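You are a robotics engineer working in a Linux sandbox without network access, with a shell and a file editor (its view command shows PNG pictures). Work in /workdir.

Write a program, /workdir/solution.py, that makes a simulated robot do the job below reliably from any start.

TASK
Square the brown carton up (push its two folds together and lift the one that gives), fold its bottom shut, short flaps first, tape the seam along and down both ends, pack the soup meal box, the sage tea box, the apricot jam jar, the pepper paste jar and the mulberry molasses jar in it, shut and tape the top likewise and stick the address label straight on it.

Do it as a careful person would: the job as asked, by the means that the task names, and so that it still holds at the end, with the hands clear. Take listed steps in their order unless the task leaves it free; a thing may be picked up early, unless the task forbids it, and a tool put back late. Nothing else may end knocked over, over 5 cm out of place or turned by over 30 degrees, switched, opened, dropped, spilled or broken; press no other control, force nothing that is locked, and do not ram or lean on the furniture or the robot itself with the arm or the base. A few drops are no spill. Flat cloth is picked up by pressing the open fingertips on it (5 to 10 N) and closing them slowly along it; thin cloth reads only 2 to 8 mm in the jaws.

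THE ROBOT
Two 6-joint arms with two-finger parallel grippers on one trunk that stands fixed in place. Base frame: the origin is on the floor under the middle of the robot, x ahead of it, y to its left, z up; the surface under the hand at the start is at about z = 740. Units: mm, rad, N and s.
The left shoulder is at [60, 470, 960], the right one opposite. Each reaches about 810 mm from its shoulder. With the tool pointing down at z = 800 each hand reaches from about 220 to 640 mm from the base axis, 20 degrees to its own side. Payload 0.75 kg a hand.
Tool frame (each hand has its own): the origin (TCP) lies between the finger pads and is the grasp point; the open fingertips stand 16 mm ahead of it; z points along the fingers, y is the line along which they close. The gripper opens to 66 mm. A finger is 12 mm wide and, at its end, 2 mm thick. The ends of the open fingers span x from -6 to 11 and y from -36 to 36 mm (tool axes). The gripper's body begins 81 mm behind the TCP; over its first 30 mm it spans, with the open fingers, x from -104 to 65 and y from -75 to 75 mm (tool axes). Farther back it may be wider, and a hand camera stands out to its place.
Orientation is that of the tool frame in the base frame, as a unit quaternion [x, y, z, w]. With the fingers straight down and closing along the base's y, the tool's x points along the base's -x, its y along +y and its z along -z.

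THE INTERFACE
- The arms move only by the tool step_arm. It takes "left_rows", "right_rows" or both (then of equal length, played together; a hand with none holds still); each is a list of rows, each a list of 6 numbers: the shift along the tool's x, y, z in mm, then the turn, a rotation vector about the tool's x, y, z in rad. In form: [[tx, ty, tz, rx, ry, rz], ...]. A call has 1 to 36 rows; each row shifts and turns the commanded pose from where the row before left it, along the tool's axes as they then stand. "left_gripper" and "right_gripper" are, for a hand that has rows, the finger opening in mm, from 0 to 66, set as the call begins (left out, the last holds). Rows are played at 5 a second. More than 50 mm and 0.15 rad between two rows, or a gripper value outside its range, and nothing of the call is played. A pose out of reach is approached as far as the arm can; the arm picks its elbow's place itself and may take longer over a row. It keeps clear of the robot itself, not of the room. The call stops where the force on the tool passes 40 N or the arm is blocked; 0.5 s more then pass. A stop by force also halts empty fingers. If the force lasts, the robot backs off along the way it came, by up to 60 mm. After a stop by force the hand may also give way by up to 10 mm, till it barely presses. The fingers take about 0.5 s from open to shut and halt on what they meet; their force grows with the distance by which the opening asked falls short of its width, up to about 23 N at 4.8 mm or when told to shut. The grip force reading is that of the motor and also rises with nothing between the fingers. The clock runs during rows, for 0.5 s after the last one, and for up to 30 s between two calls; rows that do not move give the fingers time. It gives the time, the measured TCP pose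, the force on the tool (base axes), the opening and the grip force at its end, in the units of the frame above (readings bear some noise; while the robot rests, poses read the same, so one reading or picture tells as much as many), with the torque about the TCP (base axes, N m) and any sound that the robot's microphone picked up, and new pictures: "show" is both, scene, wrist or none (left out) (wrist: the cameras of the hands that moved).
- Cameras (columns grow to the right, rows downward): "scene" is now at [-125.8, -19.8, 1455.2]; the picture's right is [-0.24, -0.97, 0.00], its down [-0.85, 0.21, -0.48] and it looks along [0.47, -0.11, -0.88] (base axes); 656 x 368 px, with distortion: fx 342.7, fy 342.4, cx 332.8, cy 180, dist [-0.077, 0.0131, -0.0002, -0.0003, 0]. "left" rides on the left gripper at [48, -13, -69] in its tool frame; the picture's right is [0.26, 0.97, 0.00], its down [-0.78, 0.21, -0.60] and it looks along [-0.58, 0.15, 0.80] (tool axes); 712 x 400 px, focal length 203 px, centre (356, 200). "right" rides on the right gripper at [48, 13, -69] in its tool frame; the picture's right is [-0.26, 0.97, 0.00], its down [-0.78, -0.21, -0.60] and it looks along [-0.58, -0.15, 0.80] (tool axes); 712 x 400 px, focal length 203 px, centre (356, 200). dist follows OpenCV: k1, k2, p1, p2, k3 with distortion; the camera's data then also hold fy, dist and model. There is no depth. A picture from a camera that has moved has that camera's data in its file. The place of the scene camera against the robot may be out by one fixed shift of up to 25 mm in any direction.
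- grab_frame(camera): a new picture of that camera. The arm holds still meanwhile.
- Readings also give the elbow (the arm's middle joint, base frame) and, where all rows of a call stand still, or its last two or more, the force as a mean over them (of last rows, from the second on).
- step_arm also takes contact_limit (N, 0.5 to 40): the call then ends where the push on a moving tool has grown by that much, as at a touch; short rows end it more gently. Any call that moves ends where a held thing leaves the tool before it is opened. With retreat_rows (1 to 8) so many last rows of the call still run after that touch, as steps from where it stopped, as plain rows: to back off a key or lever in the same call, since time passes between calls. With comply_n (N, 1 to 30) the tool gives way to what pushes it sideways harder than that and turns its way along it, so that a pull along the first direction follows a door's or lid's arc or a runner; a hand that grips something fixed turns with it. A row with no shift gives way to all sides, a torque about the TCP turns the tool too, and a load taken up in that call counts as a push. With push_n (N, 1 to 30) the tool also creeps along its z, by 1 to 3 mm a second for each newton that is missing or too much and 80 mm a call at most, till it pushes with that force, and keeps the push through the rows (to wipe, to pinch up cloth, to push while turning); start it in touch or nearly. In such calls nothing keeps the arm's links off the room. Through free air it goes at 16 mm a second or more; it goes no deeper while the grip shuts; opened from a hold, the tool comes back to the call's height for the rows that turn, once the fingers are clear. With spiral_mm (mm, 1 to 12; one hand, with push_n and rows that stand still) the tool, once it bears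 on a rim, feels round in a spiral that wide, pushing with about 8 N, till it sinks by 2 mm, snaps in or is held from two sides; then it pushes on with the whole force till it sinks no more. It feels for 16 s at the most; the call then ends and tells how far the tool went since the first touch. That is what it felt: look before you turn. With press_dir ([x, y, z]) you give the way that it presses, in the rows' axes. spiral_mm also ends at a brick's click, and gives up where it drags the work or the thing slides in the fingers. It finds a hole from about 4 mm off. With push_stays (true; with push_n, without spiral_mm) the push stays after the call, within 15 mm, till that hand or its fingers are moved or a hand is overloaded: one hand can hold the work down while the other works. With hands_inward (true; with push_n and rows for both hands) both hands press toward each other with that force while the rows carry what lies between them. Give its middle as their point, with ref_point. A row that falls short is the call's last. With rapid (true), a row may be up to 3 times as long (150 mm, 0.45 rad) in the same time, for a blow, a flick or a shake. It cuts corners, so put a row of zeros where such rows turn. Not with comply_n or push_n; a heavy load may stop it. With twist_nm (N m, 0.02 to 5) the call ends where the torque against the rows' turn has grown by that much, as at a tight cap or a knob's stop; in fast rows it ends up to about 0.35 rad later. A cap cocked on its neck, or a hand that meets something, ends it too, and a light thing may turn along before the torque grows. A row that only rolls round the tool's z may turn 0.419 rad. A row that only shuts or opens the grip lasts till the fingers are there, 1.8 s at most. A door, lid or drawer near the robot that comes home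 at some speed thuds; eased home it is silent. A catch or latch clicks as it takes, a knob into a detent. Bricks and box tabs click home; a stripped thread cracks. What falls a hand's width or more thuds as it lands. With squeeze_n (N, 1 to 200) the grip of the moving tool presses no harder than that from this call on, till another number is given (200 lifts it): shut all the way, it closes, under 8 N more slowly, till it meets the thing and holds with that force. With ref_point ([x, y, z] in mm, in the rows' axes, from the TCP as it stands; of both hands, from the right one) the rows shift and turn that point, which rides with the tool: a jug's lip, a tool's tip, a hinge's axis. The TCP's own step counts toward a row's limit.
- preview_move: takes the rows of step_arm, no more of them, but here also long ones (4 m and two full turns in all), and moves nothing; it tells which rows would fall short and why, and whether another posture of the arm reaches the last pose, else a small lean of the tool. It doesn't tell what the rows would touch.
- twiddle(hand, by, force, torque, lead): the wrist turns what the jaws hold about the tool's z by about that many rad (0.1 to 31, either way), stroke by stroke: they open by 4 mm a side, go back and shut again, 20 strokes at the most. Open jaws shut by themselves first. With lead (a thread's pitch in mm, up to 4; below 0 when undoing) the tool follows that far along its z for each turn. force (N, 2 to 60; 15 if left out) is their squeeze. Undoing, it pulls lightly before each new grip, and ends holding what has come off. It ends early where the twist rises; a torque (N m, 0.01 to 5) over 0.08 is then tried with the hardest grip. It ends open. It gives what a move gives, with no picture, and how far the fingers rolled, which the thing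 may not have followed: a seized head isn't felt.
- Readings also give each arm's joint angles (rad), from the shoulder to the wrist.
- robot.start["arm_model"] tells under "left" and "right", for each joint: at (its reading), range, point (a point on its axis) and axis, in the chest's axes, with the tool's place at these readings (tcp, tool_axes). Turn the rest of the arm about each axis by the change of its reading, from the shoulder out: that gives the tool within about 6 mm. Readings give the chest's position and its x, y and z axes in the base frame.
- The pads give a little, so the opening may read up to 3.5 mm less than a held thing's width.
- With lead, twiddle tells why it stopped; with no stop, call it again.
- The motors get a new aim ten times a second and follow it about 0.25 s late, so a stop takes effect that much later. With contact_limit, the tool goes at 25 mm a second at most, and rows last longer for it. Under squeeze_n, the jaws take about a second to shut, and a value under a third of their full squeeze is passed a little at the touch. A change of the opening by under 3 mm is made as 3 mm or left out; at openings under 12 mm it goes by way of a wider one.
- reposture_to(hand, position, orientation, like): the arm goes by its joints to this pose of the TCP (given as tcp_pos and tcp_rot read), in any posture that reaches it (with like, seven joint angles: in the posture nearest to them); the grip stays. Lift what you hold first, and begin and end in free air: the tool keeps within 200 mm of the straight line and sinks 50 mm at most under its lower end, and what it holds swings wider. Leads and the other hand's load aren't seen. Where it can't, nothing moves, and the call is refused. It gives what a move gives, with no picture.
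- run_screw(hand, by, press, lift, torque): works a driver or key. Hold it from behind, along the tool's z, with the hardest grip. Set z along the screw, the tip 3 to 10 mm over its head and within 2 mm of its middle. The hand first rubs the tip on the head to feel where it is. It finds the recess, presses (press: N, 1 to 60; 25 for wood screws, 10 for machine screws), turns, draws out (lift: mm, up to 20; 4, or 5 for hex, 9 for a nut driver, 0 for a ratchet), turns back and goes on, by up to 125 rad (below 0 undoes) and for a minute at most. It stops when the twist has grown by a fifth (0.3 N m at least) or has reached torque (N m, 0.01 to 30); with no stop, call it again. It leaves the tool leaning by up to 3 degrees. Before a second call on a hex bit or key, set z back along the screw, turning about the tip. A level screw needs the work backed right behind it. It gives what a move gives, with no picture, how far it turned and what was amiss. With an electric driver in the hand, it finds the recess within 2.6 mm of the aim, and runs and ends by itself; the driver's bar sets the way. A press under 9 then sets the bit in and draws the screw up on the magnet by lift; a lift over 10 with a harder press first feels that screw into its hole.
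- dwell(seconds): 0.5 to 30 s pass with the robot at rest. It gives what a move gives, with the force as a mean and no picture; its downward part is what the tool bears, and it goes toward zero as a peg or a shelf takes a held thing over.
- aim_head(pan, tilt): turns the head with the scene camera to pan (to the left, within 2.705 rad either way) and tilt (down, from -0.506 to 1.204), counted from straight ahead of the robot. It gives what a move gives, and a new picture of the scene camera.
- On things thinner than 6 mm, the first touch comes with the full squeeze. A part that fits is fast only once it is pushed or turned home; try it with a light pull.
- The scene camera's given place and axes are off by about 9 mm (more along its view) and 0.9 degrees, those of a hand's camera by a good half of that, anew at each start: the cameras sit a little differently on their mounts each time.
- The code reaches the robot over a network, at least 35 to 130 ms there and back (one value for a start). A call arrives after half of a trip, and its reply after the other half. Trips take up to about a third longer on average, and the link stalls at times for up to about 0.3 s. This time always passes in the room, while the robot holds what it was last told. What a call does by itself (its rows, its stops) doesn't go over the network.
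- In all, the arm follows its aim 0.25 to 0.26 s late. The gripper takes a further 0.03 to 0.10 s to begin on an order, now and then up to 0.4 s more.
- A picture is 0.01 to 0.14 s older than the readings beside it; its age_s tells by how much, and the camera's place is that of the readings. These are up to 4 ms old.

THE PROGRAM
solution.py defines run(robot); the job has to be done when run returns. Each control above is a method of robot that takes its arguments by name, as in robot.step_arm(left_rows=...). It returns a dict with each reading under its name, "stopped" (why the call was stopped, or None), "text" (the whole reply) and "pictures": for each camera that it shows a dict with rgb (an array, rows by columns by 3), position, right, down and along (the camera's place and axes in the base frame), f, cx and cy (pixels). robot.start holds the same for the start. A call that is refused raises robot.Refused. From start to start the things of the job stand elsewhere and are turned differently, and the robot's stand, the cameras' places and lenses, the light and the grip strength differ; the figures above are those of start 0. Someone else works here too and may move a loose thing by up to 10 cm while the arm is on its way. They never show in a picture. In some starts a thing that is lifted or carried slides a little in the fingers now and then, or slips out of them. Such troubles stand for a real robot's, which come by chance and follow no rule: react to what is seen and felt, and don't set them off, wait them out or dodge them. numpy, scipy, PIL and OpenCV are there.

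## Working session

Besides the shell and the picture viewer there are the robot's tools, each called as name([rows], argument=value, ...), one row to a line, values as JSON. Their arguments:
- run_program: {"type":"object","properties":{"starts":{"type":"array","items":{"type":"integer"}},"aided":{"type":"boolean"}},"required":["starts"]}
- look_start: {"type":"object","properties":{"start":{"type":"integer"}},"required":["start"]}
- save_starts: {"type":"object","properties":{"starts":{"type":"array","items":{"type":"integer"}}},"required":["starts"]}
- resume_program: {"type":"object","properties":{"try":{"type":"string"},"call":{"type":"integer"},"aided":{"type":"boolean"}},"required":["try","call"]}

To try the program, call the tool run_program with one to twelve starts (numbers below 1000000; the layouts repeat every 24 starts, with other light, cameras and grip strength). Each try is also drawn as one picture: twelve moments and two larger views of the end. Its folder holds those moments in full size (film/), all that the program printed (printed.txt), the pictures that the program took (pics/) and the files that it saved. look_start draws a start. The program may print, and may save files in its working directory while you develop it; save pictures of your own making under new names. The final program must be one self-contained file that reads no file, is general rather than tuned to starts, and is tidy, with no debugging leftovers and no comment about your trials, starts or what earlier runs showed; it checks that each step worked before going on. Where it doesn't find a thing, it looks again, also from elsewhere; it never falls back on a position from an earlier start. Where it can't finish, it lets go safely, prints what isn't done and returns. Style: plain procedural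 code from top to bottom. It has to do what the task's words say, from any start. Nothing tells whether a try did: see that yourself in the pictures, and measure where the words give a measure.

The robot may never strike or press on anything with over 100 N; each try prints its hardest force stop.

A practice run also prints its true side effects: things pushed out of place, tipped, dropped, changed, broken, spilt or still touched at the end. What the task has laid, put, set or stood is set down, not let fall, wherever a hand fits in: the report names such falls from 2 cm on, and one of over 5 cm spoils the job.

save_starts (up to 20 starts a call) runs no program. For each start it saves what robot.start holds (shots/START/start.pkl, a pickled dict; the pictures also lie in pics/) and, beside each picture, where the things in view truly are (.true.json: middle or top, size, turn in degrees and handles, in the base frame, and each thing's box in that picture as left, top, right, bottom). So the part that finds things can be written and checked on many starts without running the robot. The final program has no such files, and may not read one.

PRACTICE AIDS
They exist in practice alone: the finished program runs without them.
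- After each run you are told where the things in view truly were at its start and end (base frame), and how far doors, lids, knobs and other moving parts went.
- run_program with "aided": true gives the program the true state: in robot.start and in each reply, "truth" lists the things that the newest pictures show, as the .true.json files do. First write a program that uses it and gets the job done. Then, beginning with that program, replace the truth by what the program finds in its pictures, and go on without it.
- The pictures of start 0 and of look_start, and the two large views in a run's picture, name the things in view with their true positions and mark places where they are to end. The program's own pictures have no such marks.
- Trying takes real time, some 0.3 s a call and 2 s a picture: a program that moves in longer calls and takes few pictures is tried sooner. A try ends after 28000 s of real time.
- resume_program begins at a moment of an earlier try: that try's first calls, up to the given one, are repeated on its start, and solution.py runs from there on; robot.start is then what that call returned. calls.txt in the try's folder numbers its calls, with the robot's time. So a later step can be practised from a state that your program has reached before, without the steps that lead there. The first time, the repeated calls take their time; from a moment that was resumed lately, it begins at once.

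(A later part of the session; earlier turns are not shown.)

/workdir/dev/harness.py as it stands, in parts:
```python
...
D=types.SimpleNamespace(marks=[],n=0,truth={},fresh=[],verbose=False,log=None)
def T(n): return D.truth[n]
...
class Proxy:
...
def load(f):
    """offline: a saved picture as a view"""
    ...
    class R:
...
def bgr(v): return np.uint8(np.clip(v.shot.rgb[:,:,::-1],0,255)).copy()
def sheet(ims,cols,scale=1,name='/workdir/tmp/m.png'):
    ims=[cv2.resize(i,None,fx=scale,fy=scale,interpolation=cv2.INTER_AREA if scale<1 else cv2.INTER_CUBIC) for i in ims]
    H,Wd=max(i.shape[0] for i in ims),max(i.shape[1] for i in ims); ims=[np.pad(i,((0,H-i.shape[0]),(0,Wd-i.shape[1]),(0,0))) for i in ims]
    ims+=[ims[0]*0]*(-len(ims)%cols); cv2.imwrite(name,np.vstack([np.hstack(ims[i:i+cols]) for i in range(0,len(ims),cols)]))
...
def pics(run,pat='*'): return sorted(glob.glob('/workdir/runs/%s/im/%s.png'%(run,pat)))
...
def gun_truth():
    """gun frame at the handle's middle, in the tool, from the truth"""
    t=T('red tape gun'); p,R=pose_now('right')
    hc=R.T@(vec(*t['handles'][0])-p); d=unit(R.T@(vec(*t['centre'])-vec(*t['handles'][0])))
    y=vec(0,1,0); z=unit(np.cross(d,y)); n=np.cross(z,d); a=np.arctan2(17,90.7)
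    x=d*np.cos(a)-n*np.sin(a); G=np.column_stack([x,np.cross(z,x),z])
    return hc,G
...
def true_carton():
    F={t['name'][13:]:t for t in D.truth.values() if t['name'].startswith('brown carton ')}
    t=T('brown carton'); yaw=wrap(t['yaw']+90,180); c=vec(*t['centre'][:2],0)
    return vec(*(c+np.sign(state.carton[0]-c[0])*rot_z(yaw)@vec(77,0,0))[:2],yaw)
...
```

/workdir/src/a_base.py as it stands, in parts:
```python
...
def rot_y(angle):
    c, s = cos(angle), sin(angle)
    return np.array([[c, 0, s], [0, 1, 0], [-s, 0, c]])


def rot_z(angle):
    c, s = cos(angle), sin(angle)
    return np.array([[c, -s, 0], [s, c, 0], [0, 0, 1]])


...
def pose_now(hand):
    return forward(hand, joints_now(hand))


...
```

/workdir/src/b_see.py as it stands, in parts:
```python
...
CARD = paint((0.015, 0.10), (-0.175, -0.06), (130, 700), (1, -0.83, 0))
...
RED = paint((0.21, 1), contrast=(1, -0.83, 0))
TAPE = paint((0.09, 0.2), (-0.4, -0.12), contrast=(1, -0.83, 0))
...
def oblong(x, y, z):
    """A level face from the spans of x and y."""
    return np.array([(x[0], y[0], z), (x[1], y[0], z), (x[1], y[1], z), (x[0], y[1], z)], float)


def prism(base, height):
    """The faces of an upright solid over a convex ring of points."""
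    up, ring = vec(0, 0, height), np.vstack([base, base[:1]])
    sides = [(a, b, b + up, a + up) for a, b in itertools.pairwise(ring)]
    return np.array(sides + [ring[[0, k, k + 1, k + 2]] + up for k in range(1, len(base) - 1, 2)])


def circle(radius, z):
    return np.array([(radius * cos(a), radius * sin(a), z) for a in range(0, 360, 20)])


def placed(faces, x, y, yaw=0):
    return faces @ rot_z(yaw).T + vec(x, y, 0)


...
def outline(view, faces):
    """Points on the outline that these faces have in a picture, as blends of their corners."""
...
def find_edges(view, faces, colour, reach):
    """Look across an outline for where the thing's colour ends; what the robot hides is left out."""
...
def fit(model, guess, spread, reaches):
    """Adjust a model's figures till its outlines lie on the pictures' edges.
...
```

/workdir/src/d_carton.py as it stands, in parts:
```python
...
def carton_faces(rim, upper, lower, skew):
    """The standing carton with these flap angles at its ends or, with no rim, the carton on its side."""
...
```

View /workdir/tmp/m.png

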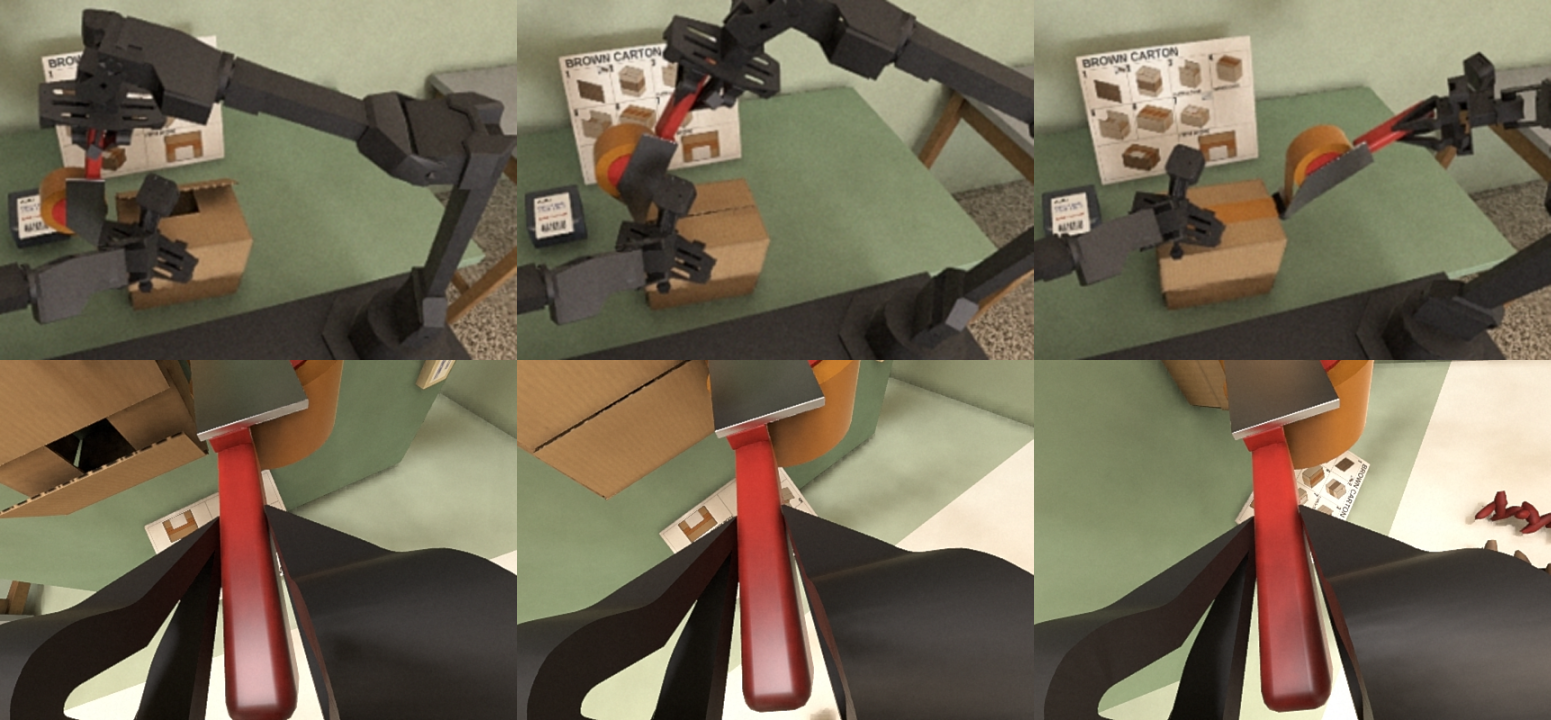

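```bash
cd /workdir && sed -n '/^def outline/,/^def find_edges/p' src/b_see.py; cat > tmp/ro.py <<'E'
import sys; sys.path.insert(0,'/workdir/dev')
from harness import *
D.log=open('/dev/null','w')
rim=BOTTOM_RIM
parts = ((prism(circle(55, -24), 48) + vec(126, 24.5, 0), TAPE), (prism(circle(36, -26), 2) + vec(126, 24.5, 0), RED),
         (prism(oblong((-50, 60), (-10.5, 10.5), -14), 28), RED))
def seat(x, z, pitch, lean): return vec(x, 0, z), rot_y(pitch - 90) @ rot_z(lean)
ims=[]
for run in sys.argv[1:]:
  last=(-9,3,24,0); out=[]
  fs=pics(run+'*','*r')
  for f in fs[2:-2]:
    n=int(os.path.basename(f)[:-5])
    s=max(g for g in pics(run+'*','*s') if int(os.path.basename(g)[:-5])<n)
    load(s)
    if not any(t['name']=='red tape gun' for t in D.fresh): continue
    state.carton=vec(350,-180,0); c=true_carton(); state.carton=c; h,G=gun_truth(); p,R=pose_now('right'); Z=rot_z(c[2]); o=Z.T@(p+R@(h+G@ROLLER)-vec(*c[:2],rim))
    far=[t['now'] for t in D.truth.values() if t['name'].endswith('back bottom flap')][0]
    v=load(f); position,tool=pose_now('right')
    def model(fg):
        middle, axes = seat(*fg)
        return [(v, position + (middle + faces @ axes.T) @ tool.T, colour) for faces, colour in parts]
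    fg,sh=fit(model,last,(2.5,6,6,6),(10,6,4,3))
    mid,ax=seat(*fg); roller=position+tool@(mid+ax@ROLLER)
    faces=carton_faces(rim,(90,90,far,90),OPEN,0)
    cf,sh2=fit(lambda g:[(v,placed(faces,g[0],g[1],c[2]),CARD)],c[:2],(10,10),(14,9,5,3))
    e=Z.T@(roller-vec(*cf,rim))
    print(run,n,'u%4.0f true x%3.0f | est x%3.0f err %3.0f | gun %s %.2f (true x%.0f p%.0f) roller err %s | carton err %s %.2f'%(-o[1],o[0],e[0],e[0]-o[0],fg.round(),sh,h[0],np.degrees(np.arctan2(G[0,0],G[2,0])),(roller-p-R@(h+G@ROLLER)).round(),(cf-c[:2]).round(),sh2))
E
python3 tmp/ro.py 134 135 136 | sed 's/  */ /g'
```

```text
def outline(view, faces):
    """Points on the outline that these faces have in a picture, as blends of their corners."""
    corners, cover = faces.reshape(-1, 3), silhouette(view, faces, 4)
    blends, ways = [], []
    for a in range(len(corners)):
        b = a + 1 if a % 4 < 3 else a - 3
        count = max(1, int(np.linalg.norm(corners[b] - corners[a]) / 8))
        for part in (np.arange(count) + 0.5) / count:
            blends.append(np.bincount([a, b], [1 - part, part], len(corners)))
            ways.append(corners[b] - corners[a])
    blends = np.array(blends)
    points = blends @ corners
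    pixels = project(view, points)
    normals = unit(project(view, points + 0.01 * np.array(ways)) - pixels + 1e-9)[:, ::-1] * vec(1, -1)
    sides = np.float32(4 * (pixels[:, None] + 0.6 * np.stack([normals, -normals], 1)))
    covered = np.int8(cv2.remap(cover, sides, None, cv2.INTER_NEAREST))
    outward = covered[:, 1] - covered[:, 0]
    keep = (outward != 0) & ((points - view.position) @ view.axes[:, 2] > 30)
    return blends[keep], pixels[keep], (normals * outward[:, None])[keep]


def find_edges(view, faces, colour, reach):
134 232 u-138 true x 7 | est x 5 err -2 | gun [-8. 5. 27. -1.] 0.36 (true x-9 p27) roller err [-2. -1. 1.] | carton err [-1. -9.] 0.62
134 236 u-123 true x 9 | est x 34 err 25 | gun [-6. 13. 20. 2.] 0.11 (true x-9 p27) roller err [ 23. -21. -3.] | carton err [-1. -9.] 0.58
134 240 u-123 true x 9 | est x 16 err 7 | gun [-6. 6. 24. 3.] 0.15 (true x-8 p26) roller err [ 6. -15. 2.] | carton err [-1. -9.] 0.66
134 245 u-104 true x 10 | est x 9 err -1 | gun [-7. 8. 27. -0.] 0.38 (true x-8 p27) roller err [-2. -6. -1.] | carton err [-2. -8.] 0.88
134 249 u -95 true x 8 | est x 6 err -2 | gun [-7. 8. 27. 2.] 0.30 (true x-8 p26) roller err [-4. -3. 0.] | carton err [-2. -8.] 0.75
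134 254 u 101 true x 13 | est x 36 err 24 | gun [-7. 11. 21. 1.] 0.07 (true x-10 p26) roller err [ 16. -19. -14.] | carton err [-7. -9.] 0.49
134 259 u 100 true x 12 | est x 20 err 7 | gun [-7. 6. 24. 3.] 0.10 (true x-10 p26) roller err [ -0. -15. -7.] | carton err [-7. -9.] 0.58
134 263 u 138 true x 15 | est x 17 err 2 | gun [-8. 11. 26. -1.] 0.50 (true x-10 p26) roller err [-6. -2. -2.] | carton err [-8. -9.] 0.32
134 267 u 130 true x 20 | est x 23 err 3 | gun [-7. 11. 24. -6.] 0.48 (true x-10 p24) roller err [-3. -2. -3.] | carton err [-6. -8.] 0.36
134 271 u 130 true x 20 | est x 19 err -1 | gun [-8. 10. 25. -6.] 0.53 (true x-10 p24) roller err [-7. -3. -3.] | carton err [-6. -7.] 0.36
134 275 u 129 true x 16 | est x 11 err -5 | gun [-9. 9. 26. -6.] 0.52 (true x-10 p24) roller err [-11. -4. -1.] | carton err [-6. -7.] 0.32
134 279 u 130 true x 17 | est x 13 err -4 | gun [-9. 10. 26. -6.] 0.51 (true x-10 p24) roller err [-10. -3. -1.] | carton err [-6. -7.] 0.29
135 228 u-144 true x 10 | est x 0 err -10 | gun [-3. 3. 26. -0.] 0.53 (true x-4 p23) roller err [-12. -8. 2.] | carton err [ -2. -10.] 0.73
135 232 u-124 true x 12 | est x 8 err -4 | gun [-4. 4. 25. 4.] 0.14 (true x-5 p24) roller err [ -8. -15. 2.] | carton err [ -4. -12.] 0.58
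135 236 u-124 true x 10 | est x -7 err -17 | gun [-6. -4. 28. 4.] 0.27 (true x-4 p24) roller err [-21. -16. 11.] | carton err [ -4. -12.] 0.65
135 241 u-103 true x 18 | est x 15 err -3 | gun [-1. 7. 24. 0.] 0.59 (true x-3 p23) roller err [-8. -6. -0.] | carton err [ -4. -11.] 0.72
135 245 u -99 true x 13 | est x 9 err -4 | gun [-2. 5. 25. 2.] 0.53 (true x-4 p23) roller err [-9. -7. 1.] | carton err [ -4. -10.] 0.68
135 250 u 100 true x 9 | est x 10 err 0 | gun [-2. 6. 26. 7.] 0.50 (true x-6 p25) roller err [-11. -3. 1.] | carton err [-11. -11.] 0.54
135 255 u 96 true x 9 | est x 10 err 1 | gun [-2. 5. 26. 6.] 0.50 (true x-6 p25) roller err [-11. -6. 0.] | carton err [-12. -12.] 0.54
135 259 u 135 true x 14 | est x 21 err 7 | gun [-5. 4. 24. -1.] 0.36 (true x-6 p24) roller err [ -5. -10. 0.] | carton err [-12. -12.] 0.36
135 263 u 128 true x 16 | est x 8 err -8 | gun [-10. 0. 27. -5.] 0.18 (true x-7 p24) roller err [-19. -11. 8.] | carton err [-10. -11.] 0.38
135 267 u 128 true x 16 | est x 4 err -12 | gun [-7. 7. 29. -6.] 0.32 (true x-7 p24) roller err [-22. -7. 2.] | carton err [-10. -10.] 0.28
135 271 u 127 true x 14 | est x-23 err -36 | gun [-12. 2. 35. -3.] 0.32 (true x-6 p23) roller err [-47. -9. 13.] | carton err [-11. -10.] 0.31
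136 283 u-137 true x 10 | est x 7 err -3 | gun [-6. 2. 20. -1.] 0.37 (true x-9 p20) roller err [-2. -2. 1.] | carton err [ 2. -5.] 0.72
136 287 u-123 true x 14 | est x 11 err -3 | gun [-7. 3. 20. 3.] 0.14 (true x-8 p20) roller err [ -1. -15. 2.] | carton err [ 2. -5.] 0.60
136 291 u-124 true x 15 | est x 8 err -7 | gun [-7. 8. 22. 5.] 0.12 (true x-7 p21) roller err [ -5. -12. 1.] | carton err [ 2. -5.] 0.60
136 295 u-122 true x 8 | est x 3 err -5 | gun [-7. 9. 22. 4.] 0.10 (true x-7 p21) roller err [ -3. -13. 2.] | carton err [ 2. -6.] 0.55
136 299 u-123 true x 11 | est x -4 err -15 | gun [-9. 5. 24. 3.] 0.14 (true x-6 p21) roller err [-14. -15. 7.] | carton err [ 2. -6.] 0.59
136 304 u-100 true x 12 | est x-12 err -24 | gun [-8. 4. 27. 0.] 0.21 (true x-7 p22) roller err [-22. -1. 11.] | carton err [ 1. -6.] 0.67
136 308 u-110 true x 16 | est x -2 err -18 | gun [-7. -2. 23. 4.] 0.21 (true x-7 p20) roller err [-16. -15. 9.] | carton err [ 2. -5.] 0.68
136 313 u 96 true x 16 | est x 2 err -14 | gun [-6. 1. 22. 6.] 0.23 (true x-8 p19) roller err [-17. -11. 1.] | carton err [-4. -7.] 0.43
136 318 u 96 true x 15 | est x 1 err -14 | gun [-6. 1. 23. 6.] 0.32 (true x-8 p19) roller err [-18. -8. 3.] | carton err [-3. -7.] 0.44
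136 322 u 145 true x 12 | est x-10 err -22 | gun [-10. 2. 25. -1.] 0.45 (true x-8 p19) roller err [-26. -7. 6.] | carton err [-3. -7.] 0.25
136 326 u 131 true x 18 | est x -3 err -21 | gun [-11. 3. 25. -7.] 0.33 (true x-7 p18) roller err [-25. -6. 6.] | carton err [-3. -7.] 0.33
136 330 u 131 true x 12 | est x -5 err -17 | gun [-10. 5. 24. -8.] 0.35 (true x-8 p18) roller err [-21. -4. 4.] | carton err [-3. -7.] 0.26
136 334 u 131 true x 14 | est x -2 err -16 | gun [-9. 5. 23. -8.] 0.34 (true x-7 p18) roller err [-19. -1. 5.] | carton err [-3. -7.] 0.28
```

```bash
cd /workdir && cat > tmp/ro2.py <<'E'
import sys; sys.path.insert(0,'/workdir/dev')
from harness import *
D.log=open('/dev/null','w')
parts = ((prism(circle(55, -24), 48) + vec(126, 24.5, 0), TAPE), (prism(circle(36, -26), 2) + vec(126, 24.5, 0), RED),
         (prism(oblong((-50, 60), (-10.5, 10.5), -14), 28), RED))
def seat(x, z, pitch, lean): return vec(x, 0, z), rot_y(pitch - 90) @ rot_z(lean)
ims=[]
for run,n in (('136',283),('136',322),('135',228),('134',236),('130_start3',227),('123',574)):
    f=pics(run+'*','%dr'%n)[0]; v=load(f); position,tool=pose_now('right')
    def model(fg):
        middle, axes = seat(*fg)
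        return [(v, position + (middle + faces @ axes.T) @ tool.T, colour) for faces, colour in parts]
    fg,sh=fit(model,(-9,3,22,0),(2.5,6,6,6),(10,6,4,3))
    im=cv2.resize(bgr(v),None,fx=2,fy=2,interpolation=cv2.INTER_CUBIC)
    for (vv,faces,col) in model(fg):
        b,px,o=outline(v,faces)
        for u in px: cv2.circle(im,tuple(np.int32(u*2)),1,(0,255,255),-1)
        for u in find_edges(v,faces,col,6).pixels: cv2.circle(im,tuple(np.int32(u*2)),2,(255,255,0),-1)
    ims.append(im[:,520:1000]); print(fg,state.errors['right'][6:])
sheet(ims,6,0.62)
E
python3 tmp/ro2.py; sed -n '/^def calibrate/,$p' src/c_survey.py;  sed -n '/^def camera/,/^def project/p' src/b_see.py
```

```text
[-6.4  1.9 20.2 -0.5] [-3.9 -1.4  4.7  0.  -0.  -0. ]
[-8.3  8.3 21.9 -1.6] [-3.9 -1.4  4.7  0.  -0.  -0. ]
[-3.1  2.8 25.8 -0.2] [-5.6 -2.9 -6.8 -0.  -0.   0. ]
[-5.9 12.8 20.4  2.3] [-2.3  4.6  5.6  0.   0.  -0. ]
[-14.5   6.3  23.    0.8] [-4.1  0.   6.5  0.   0.  -0. ]
[-8.4  1.2 19.1 -0.2] [ 0.2 -0.7 -3.2  0.  -0.  -0. ]
def calibrate():
    """Work out how the arms' readings and the cameras' given places are off, from views of the flat carton."""
    for view in views_from_elsewhere():
        place = find_flat_carton(view)
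        if place is not None:
            break
    else:
        raise Trouble('the carton is nowhere to be seen')
    shots = [view.shot]
    for hand in SIDE:
        for joints in viewpoints(hand, placed(vec(0, -75, TABLE), *place), 7):
            travel(hand, forward(hand, joints))
            shots.append(look(hand).shot)
        park(hand)
    share = fit_errors(shots, place)
    for hand in SIDE:
        state.aim[hand] = pose_now(hand)
    return share


def fit_errors(shots, place):
    """Adjust the joints' zeros and the cameras' mounts till all pictures show the flat carton in one place."""
    def model(figures):
        state.errors = dict(zip(('scene', 'left', 'right'), np.split(figures[3:], (7, 19))))
        return [(camera(shot), placed(FLAT, *figures[:3]), CARD) for shot in shots]

    arm = (0.02, 0.015, 0.015, 0.05, 0.035, 0.035, 4, 4, 5, 0.006, 0.006, 0.006)
    figures, share = fit(model, (*place, *np.zeros(31)), (25, 25, 3, 10, 10, 12, 0.01, 0.01, 0.01, 0.015, *arm, *arm),
                         (36, 20, 10, 5, 3, 3))
    model(figures)
    return share
def camera(shot):
    """A picture with its camera's true place, by the calibration in force."""
    if shot.name == 'scene':
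        errors = state.errors['scene']
        position, axes, zoom = shot.position + errors[:3], matrix_of(errors[3:6]) @ shot.axes, 1 + errors[6]
    else:
        errors = state.errors[shot.name]
        read, true = forward(shot.name, shot.joints), forward(shot.name, shot.joints + errors[:6])
        position = true[0] + true[1] @ (read[1].T @ (shot.position - read[0]) + errors[6:9])
        axes, zoom = true[1] @ matrix_of(errors[9:]) @ read[1].T @ shot.axes, 1
    return SimpleNamespace(shot=shot, position=position, axes=axes, focal=shot.focal * zoom)


def look(name='scene'):
    """Take a picture, with its colours brought to a standard light."""
    if name != 'scene':
        call('dwell', seconds=0.5)
    data = call('grab_frame', camera=name)['pictures'][name]
    view = camera(SimpleNamespace(
        name=name, rgb=cv2.GaussianBlur(np.float32(data['rgb']), (0, 0), 0.7),
        joints=None if name == 'scene' else joint_readings(name),
        position=vec(*data['position']), axes=np.column_stack([data['right'], data['down'], data['along']]),
        focal=vec(data['f'], data.get('fy', data['f'])), centre=vec(data['cx'], data['cy']),
        lens=data.get('dist', (0, 0))[:2]))
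    if name not in state.gains:
        state.gains[name] = np.float32(TABLE_COLOUR / table_colour(view))
    view.shot.rgb *= state.gains[name]
    return view


def table_colour(view):
    spots = np.stack(np.meshgrid(range(300, 620, 8), range(-650, 330, 8), [TABLE]), -1)[:, :, 0]
    rgb = colours(view, project(view, spots)).reshape(-1, 3)
    rgb = rgb[rgb[:, 1] > 0.55 * np.percentile(rgb[:, 1], 90)]
    green = rgb[:, 1] / (rgb[:, 0] + 1)
    return np.median(rgb[green > np.percentile(green, 90) - 0.1], axis=0)


def bulge(view, flat):
    square = np.minimum((flat ** 2).sum(-1, keepdims=True), 3)
    return 1 + square * (view.shot.lens[0] + square * view.shot.lens[1])


def project(view, points):
```

View /workdir/tmp/m.png

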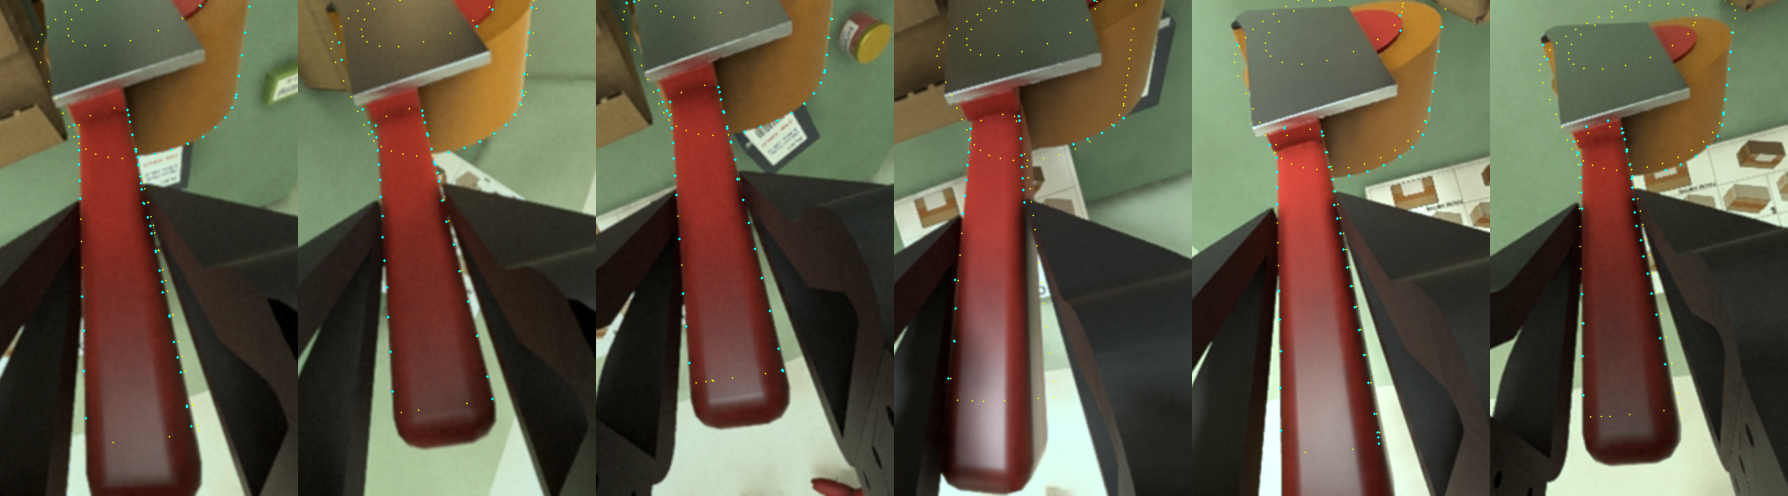

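```bash
cd /workdir && sed -n '/^def prism/,/^def silhouette/p' src/b_see.py; sed -n '/^def circle/,/^$/p;/^def oblong/,/^$/p' src/b_see.py | head -0; cat > tmp/ro3.py <<'E'
import sys; sys.path.insert(0,'/workdir/dev')
from harness import *
D.log=open('/dev/null','w')
def seat(x, y, z, pitch, lean): return vec(x, y, z), rot_y(pitch - 90) @ rot_z(lean)
def parts(butt,half,deep):
    return ((prism(circle(55, -24), 48) + vec(126, 24.5, 0), TAPE), (prism(circle(36, -26), 2) + vec(126, 24.5, 0), RED),
         (prism(oblong((butt, 60), (-half, half), -deep), 2*deep), RED))
for run,n,p0 in (('100',295,17),('108',563,17),('113',566,13.5),('123',574,16),('130_start3',227,19),('130_start3',486,19.5),('130_start1',216,7),('133_start1',222,25),('133_start2',220,24),('133_start4',211,23.5),('133_start5',273,21.6)):
    f=pics(run+'*','%dr'%n)[0]; v=load(f); position,tool=pose_now('right'); h,G=gun_truth()
    def model(fg):
        middle, axes = seat(*fg[:5])
        return [(v, position + (middle + faces @ axes.T) @ tool.T, colour) for faces, colour in parts(*fg[5:],14)]
    fg,sh=max((fit(model,(h[0]+dx,0,h[2],p0,0,-57,10.5),(3,2,1,0.3,2,6,1),(16,9,5,3)) for dx in (0,3)),key=lambda r:r[1])
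    print(run,n,fg,round(sh,2),h)
E
python3 tmp/ro3.py
```

```text
def prism(base, height):
    """The faces of an upright solid over a convex ring of points."""
    up, ring = vec(0, 0, height), np.vstack([base, base[:1]])
    sides = [(a, b, b + up, a + up) for a, b in itertools.pairwise(ring)]
    return np.array(sides + [ring[[0, k, k + 1, k + 2]] + up for k in range(1, len(base) - 1, 2)])


def circle(radius, z):
    return np.array([(radius * cos(a), radius * sin(a), z) for a in range(0, 360, 20)])


def placed(faces, x, y, yaw=0):
    return faces @ rot_z(yaw).T + vec(x, y, 0)


def silhouette(view, faces, scale=1):
100 295 [-11.5  -0.2   2.7  16.8   0.6 -57.    9.3] 0.58 [-13.    0.1   1.4]
108 563 [-12.3  -0.2   2.1  16.7   0.7 -57.1   9.5] 0.54 [-13.6   0.9   1.3]
113 566 [ -9.2  -0.9   2.9  13.4   0.5 -56.8   9.8] 0.53 [-10.6   0.4   1.7]
123 574 [-10.2  -0.8   4.5  15.9   0.7 -59.    9.4] 0.55 [-11.5  -0.3   3.2]
130_start3 227 [-13.9   0.2   4.1  19.    0.4 -56.2   9.6] 0.64 [-17.3  -6.3   3.9]
130_start3 486 [-14.4   0.6   3.4  19.5   0.3 -58.    9.6] 0.59 [-17.8  -6.7   3.2]
130_start1 216 [ -6.6  -0.7   1.9   7.    0.1 -56.8   8.3] 0.51 [-11.    2.4   2.2]
133_start1 222 [ -7.2  -1.1   4.2  25.2   0.  -60.6   8.2] 0.52 [-13.    2.7   5.2]
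133_start2 220 [ -2.6   1.    5.1  24.2   0.1 -55.6   9.8] 0.6 [-10.8   5.7   5.2]
133_start4 211 [ -5.5   0.9   3.3  23.7   0.4 -60.    9.4] 0.66 [-7.   1.3  2.8]
133_start5 273 [ -5.9  -0.8   4.   21.7   0.3 -57.    9.8] 0.55 [-8.3 -0.1  3.1]
```

```bash
cd /workdir; ls; wc src/*.py; cat src/g_tape.py
```

```text
ck
dev
lg
m
mont.py
pics
runs
shots
solution.py
src
start0
tmp
z
  394  2047 15650 src/a_base.py
  220  1384 10639 src/b_see.py
  210  1380 10198 src/c_survey.py
   58   458  3308 src/d_carton.py
  182  1071  8041 src/d_goods.py
  164  1092  8052 src/e_erect.py
  110   792  5731 src/f_close.py
  193  1152  8624 src/g_tape.py
   72   396  3056 src/h_pack.py
  129   752  5712 src/i_label.py
   65   325  2846 src/z_run.py
 1797 10849 81857 total


# ---------------------------------------------------------------- taping

# The gun's frame lies in the middle of its handle: x points to its head, z along the roller's axle.
ROLLER = vec(232, -33.5, 0)
GUN_WEIGHT = 2.9
GUN_UP = vec(380, -480, 1200), facing(0, 21)


def gun_arc(place):
    """Poses that raise the lying gun's handle till the gun, turning between the fingers, hangs on its head."""
    excess = max(0, np.linalg.norm(place[:2] - shoulder('right')[:2]) - 395)
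    return [(placed(vec(8 + 235 * (1 - cos(angle)) - excess * min(1, angle / 40), 0, TABLE + 28 + 235 * sin(angle)), *place),
             facing(place[2], 15 + 16 * angle / 95)) for angle in range(0, 96, 5)]


def take_gun():
    for _ in range(5):
        was = state.places['tape gun']
        travel('right', backed(gun_arc(was)[0], 130))
        set_grip('right', 66)
        place = find_gun(look('right'))
        if place is None:
            park('right')
            place = next((place for place in map(find_gun, views_from_elsewhere()) if place is not None), was)
        note_place('tape gun', place)
        if np.linalg.norm(place[:2] - was[:2]) > 20:
            continue
        arc = gun_arc(place)
        go('right', backed(arc[0], 40), step=20)
        settle('right')
        go('right', arc[0], step=8)
        go('right', arc[0], wait=8, grip=0, squeeze_n=10)
        if 17 < opening('right') < 28:
            state.load['right'] = GUN_WEIGHT, (0, 0, 0)
            go('right', arc[1:], step=15)
            set_grip('right', 0, squeeze_n=200)
            go('right', raised(arc[-1], 35), step=20)
            del state.things['tape gun']
            return
        set_grip('right', 66, squeeze_n=200)
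        go('right', backed(arc[0], 130))
    raise Trouble('the tape gun cannot be picked up')


def measure_gun():
    """Note how the gun sits between the fingers: the middle of its handle and its axes, in the tool."""
    def seat(x, z, pitch, lean):
        return vec(x, 0, z), rot_y(pitch - 90) @ rot_z(lean)

    def model(figures):
        middle, axes = seat(*figures)
        return [(view, position + (middle + faces @ axes.T) @ tool.T, colour) for faces, colour in parts]

    parts = ((prism(circle(55, -24), 48) + vec(126, 24.5, 0), TAPE), (prism(circle(36, -26), 2) + vec(126, 24.5, 0), RED),
             (prism(oblong((-50, 60), (-10.5, 10.5), -14), 28), RED))
    go('right', GUN_UP, step=25, turn=0.06)
    view, (position, tool) = look('right'), pose_now('right')
    figures, share = max((fit(model, (-10, 0, pitch, 0), (2.5, 6, 6, 2), (14, 7, 4, 3)) for pitch in (14, 20, 26)),
                         key=lambda result: result[1])
    if share < 0.25:
        raise Trouble('the tape gun is not in the hand as it should be')
    state.gun = seat(*figures[:3], 0)
    state.load['right'] = GUN_WEIGHT, state.gun[0] + state.gun[1] @ vec(115, 10, 0)


def gun_aim(rim, along, height, lean, across=0, give=0, force=(0, 0)):
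    """The right hand's aim that has the roller at a place by the seam, pushing to the right and up with a force.

    along counts from the carton's middle to the right, and the handle leans that way. Under load the gun
    leans by up to 8 degrees more or less than the hand: that is give.
    """
    frame, (middle, axes) = rot_z(state.carton[2]), state.gun
    turned = rot_x(-give)
    roller = turned @ (middle + axes @ ROLLER)
    tool = frame @ rot_x(lean) @ rot_y(90) @ (turned @ axes).T
    pose = tip_at(placed(vec(across, -along, rim + height), *state.carton), tool, roller)
    return pressing('right', pose, frame @ vec(0, -force[0], force[1]), roller)


def hold_pose(rim, angle=90, off=6, radius=30):
    """The left hand's pose with its fingertips on the near flap."""
    return flap_aim('left', rim, NEAR, angle, radius, facing(-38, 50), off, shift=(0, 45, 0), tip=(0, 20, 16))


def hold_shut(rim, angle):
    """Press the near flap down from this angle with the left hand, which also keeps the carton in place."""
    travel('left', backed(hold_pose(rim, angle, 25), 70))
    set_grip('left', 40)
    go('left', hold_pose(rim, angle, 25), step=15)
    hold = hold_pose(rim)
    go('left', [pressing('left', hold_pose(rim, a), vec(0, 0, -2)) for a in np.linspace(angle, 90, 5)]
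       + [pressing('left', hold, vec(0, 0, -18))], step=5)
    return hold


def lift_off(hold):
    go('left', [raised(hold, 10), backed(raised(hold, 25), 70)], step=15)
    park('left')


def lead_gun(rim, hold, *stages, step=6):
    """Move the gun while the left hand, at hold, presses the carton down and bears the push on its ends."""
    pushes = [stage[5][0] if len(stage) > 5 else 0 for stage in stages]
    state.sounds = ''
    stop = move({'right': [gun_aim(rim, *stage) for stage in stages],
                 'left': [pressing('left', hold, rot_z(state.carton[2]) @ vec(0, 0.7 * push, -18)) for push in pushes]},
                step=step, turn=0.04)
    if stop:
        raise Trouble('the tape gun has run into something')
    return state.sounds


def tape_seam(rim):
    """Roll the tape up the left end, along the seam and down the right end, and cut it there."""
    _, angles = locate_carton(rim, FOLDED)
    hold = hold_shut(rim, angles[NEAR])
    locate_carton(rim, vec(90, 90, angles[FAR], 90))
    way_in = (150, 110, 30, 25), (-100, 100, 35, 25), (-150, 70, 35, 10), (-150, 0, 22, 6), (-142, -42, 11, 4)
    lead_gun(rim, hold, *way_in, step=22)
    presses = (-42, 4, 5.5), (-42, 4, 8), (-36, -3, 8), (-36, 11, 8)
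    if not any('rip' in lead_gun(rim, hold, (-138, height, 10, across), (-125, height, 8, across, 6, (push, 0)))
               for height, across, push in presses):
        lead_gun(rim, hold, *way_in[::-1], step=22)
        lift_off(hold)
        return
    lead_gun(rim, hold, (-125, -4, 12, 5, 6, (5.5, 0)))
    lead_gun(rim, hold, (-134, 4, 16, 6, 2), (-134, 35, 22, 12), (-130, 76, 26, 24), (-98, 76, 26, 24),
             *((-98, 14 + 76 * cos(a), 26, 82 - 76 * sin(a)) for a in (52, 65, 78, 90)))
    lead_gun(rim, hold, (-98, 15, 26, 4, 5, (0, -7)))
    lead_gun(rim, hold, (0, 15, 26, 3, 6, (1.5, -7)), (104, 15, 44, 3, 6, (1.5, -7)))
    middle = hold_pose(rim, radius=90, off=9)
    go('left', [raised(hold, 12), raised(middle, 12), middle], step=8)
    hold, depth = middle, -50 if rim == BOTTOM_RIM else -45
    lead_gun(rim, hold, (104, 15, 44, 3, 6, (0, -7)))
    lead_gun(rim, hold, (108, 20, 48, 0, 2), (142, 14, 55), (140, -15, 55))
    lead_gun(rim, hold, (125, -15, 55, -2, -6, (-5.5, 0)))
    lead_gun(rim, hold, (125, -35, 55, -4, -6, (-7, 0)), (125, depth, 55, -4, -6, (-7, 0)))
    for lean in (47, 42, 38, 34, 30, 26):
        if lead_gun(rim, hold, (125, depth, lean, -4, -6, (-6, 0))).strip().endswith('snap'):
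            break
    lead_gun(rim, hold, (150, depth, lean, 0, -3), (200, 80, 25), step=15)
    lift_off(hold)


def put_gun_back():
    """Stand the gun on its head where it lay and lower its handle."""
    place = state.places['tape gun']
    arc = gun_arc(place)[::-1]
    go('right', [GUN_UP, raised(arc[0], 35)], step=25, turn=0.06)
    go('right', arc, step=12)
    state.load['right'] = NO_LOAD
    set_grip('right', 66)
    go('right', backed(arc[-1], 120))
    note_place('tape gun', place)
    park('right')


def end_view(hand, rim):
    """A picture of the end wall on a hand's side."""
    s = SIDE[hand]
    target = placed(vec(0, 113 * s, rim - 30), *state.carton)
    poses = [looking(hand, target + vec(x, y * s, z), target, vec(0, -s, 1))
             for z in (110, 150, 200) for y in (150, 120) for x in (-30, -70)]
    travel(hand, next((pose for pose in poses if reachable(hand, [pose]) and clearance(hull(pose)) > 15), poses[-1]))
    set_grip(hand, 66)
    view = look(hand)
    park(hand)
    return view


def is_taped(rim):
    """Whether the cameras see tape all along the seam and down both ends."""
    def covers(view, line):
        spots = placed(np.array([line + vec(x, 0, 0) for x in (-10, 0, 10)]), *state.carton)
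        note('      taped', shows(colours(view, project(view, spots)), TAPE).any(0).mean())
        return shows(colours(view, project(view, spots)), TAPE).any(0).mean() > 0.85

    locate_carton(rim, SHUT)
    return covers(look(), np.linspace((0, -100, rim + 4), (0, 100, rim + 4), 41)) and all(
        covers(end_view(hand, rim), np.linspace((0, 114 * s, rim - 6), (0, 114 * s, rim - 30), 13)) for hand, s in SIDE.items())


def tape(rim):
    for _ in range(3):
        take_gun()
        measure_gun()
        tape_seam(rim)
        put_gun_back()
        if is_taped(rim):
            return
    raise Trouble('the tape does not stick')
```

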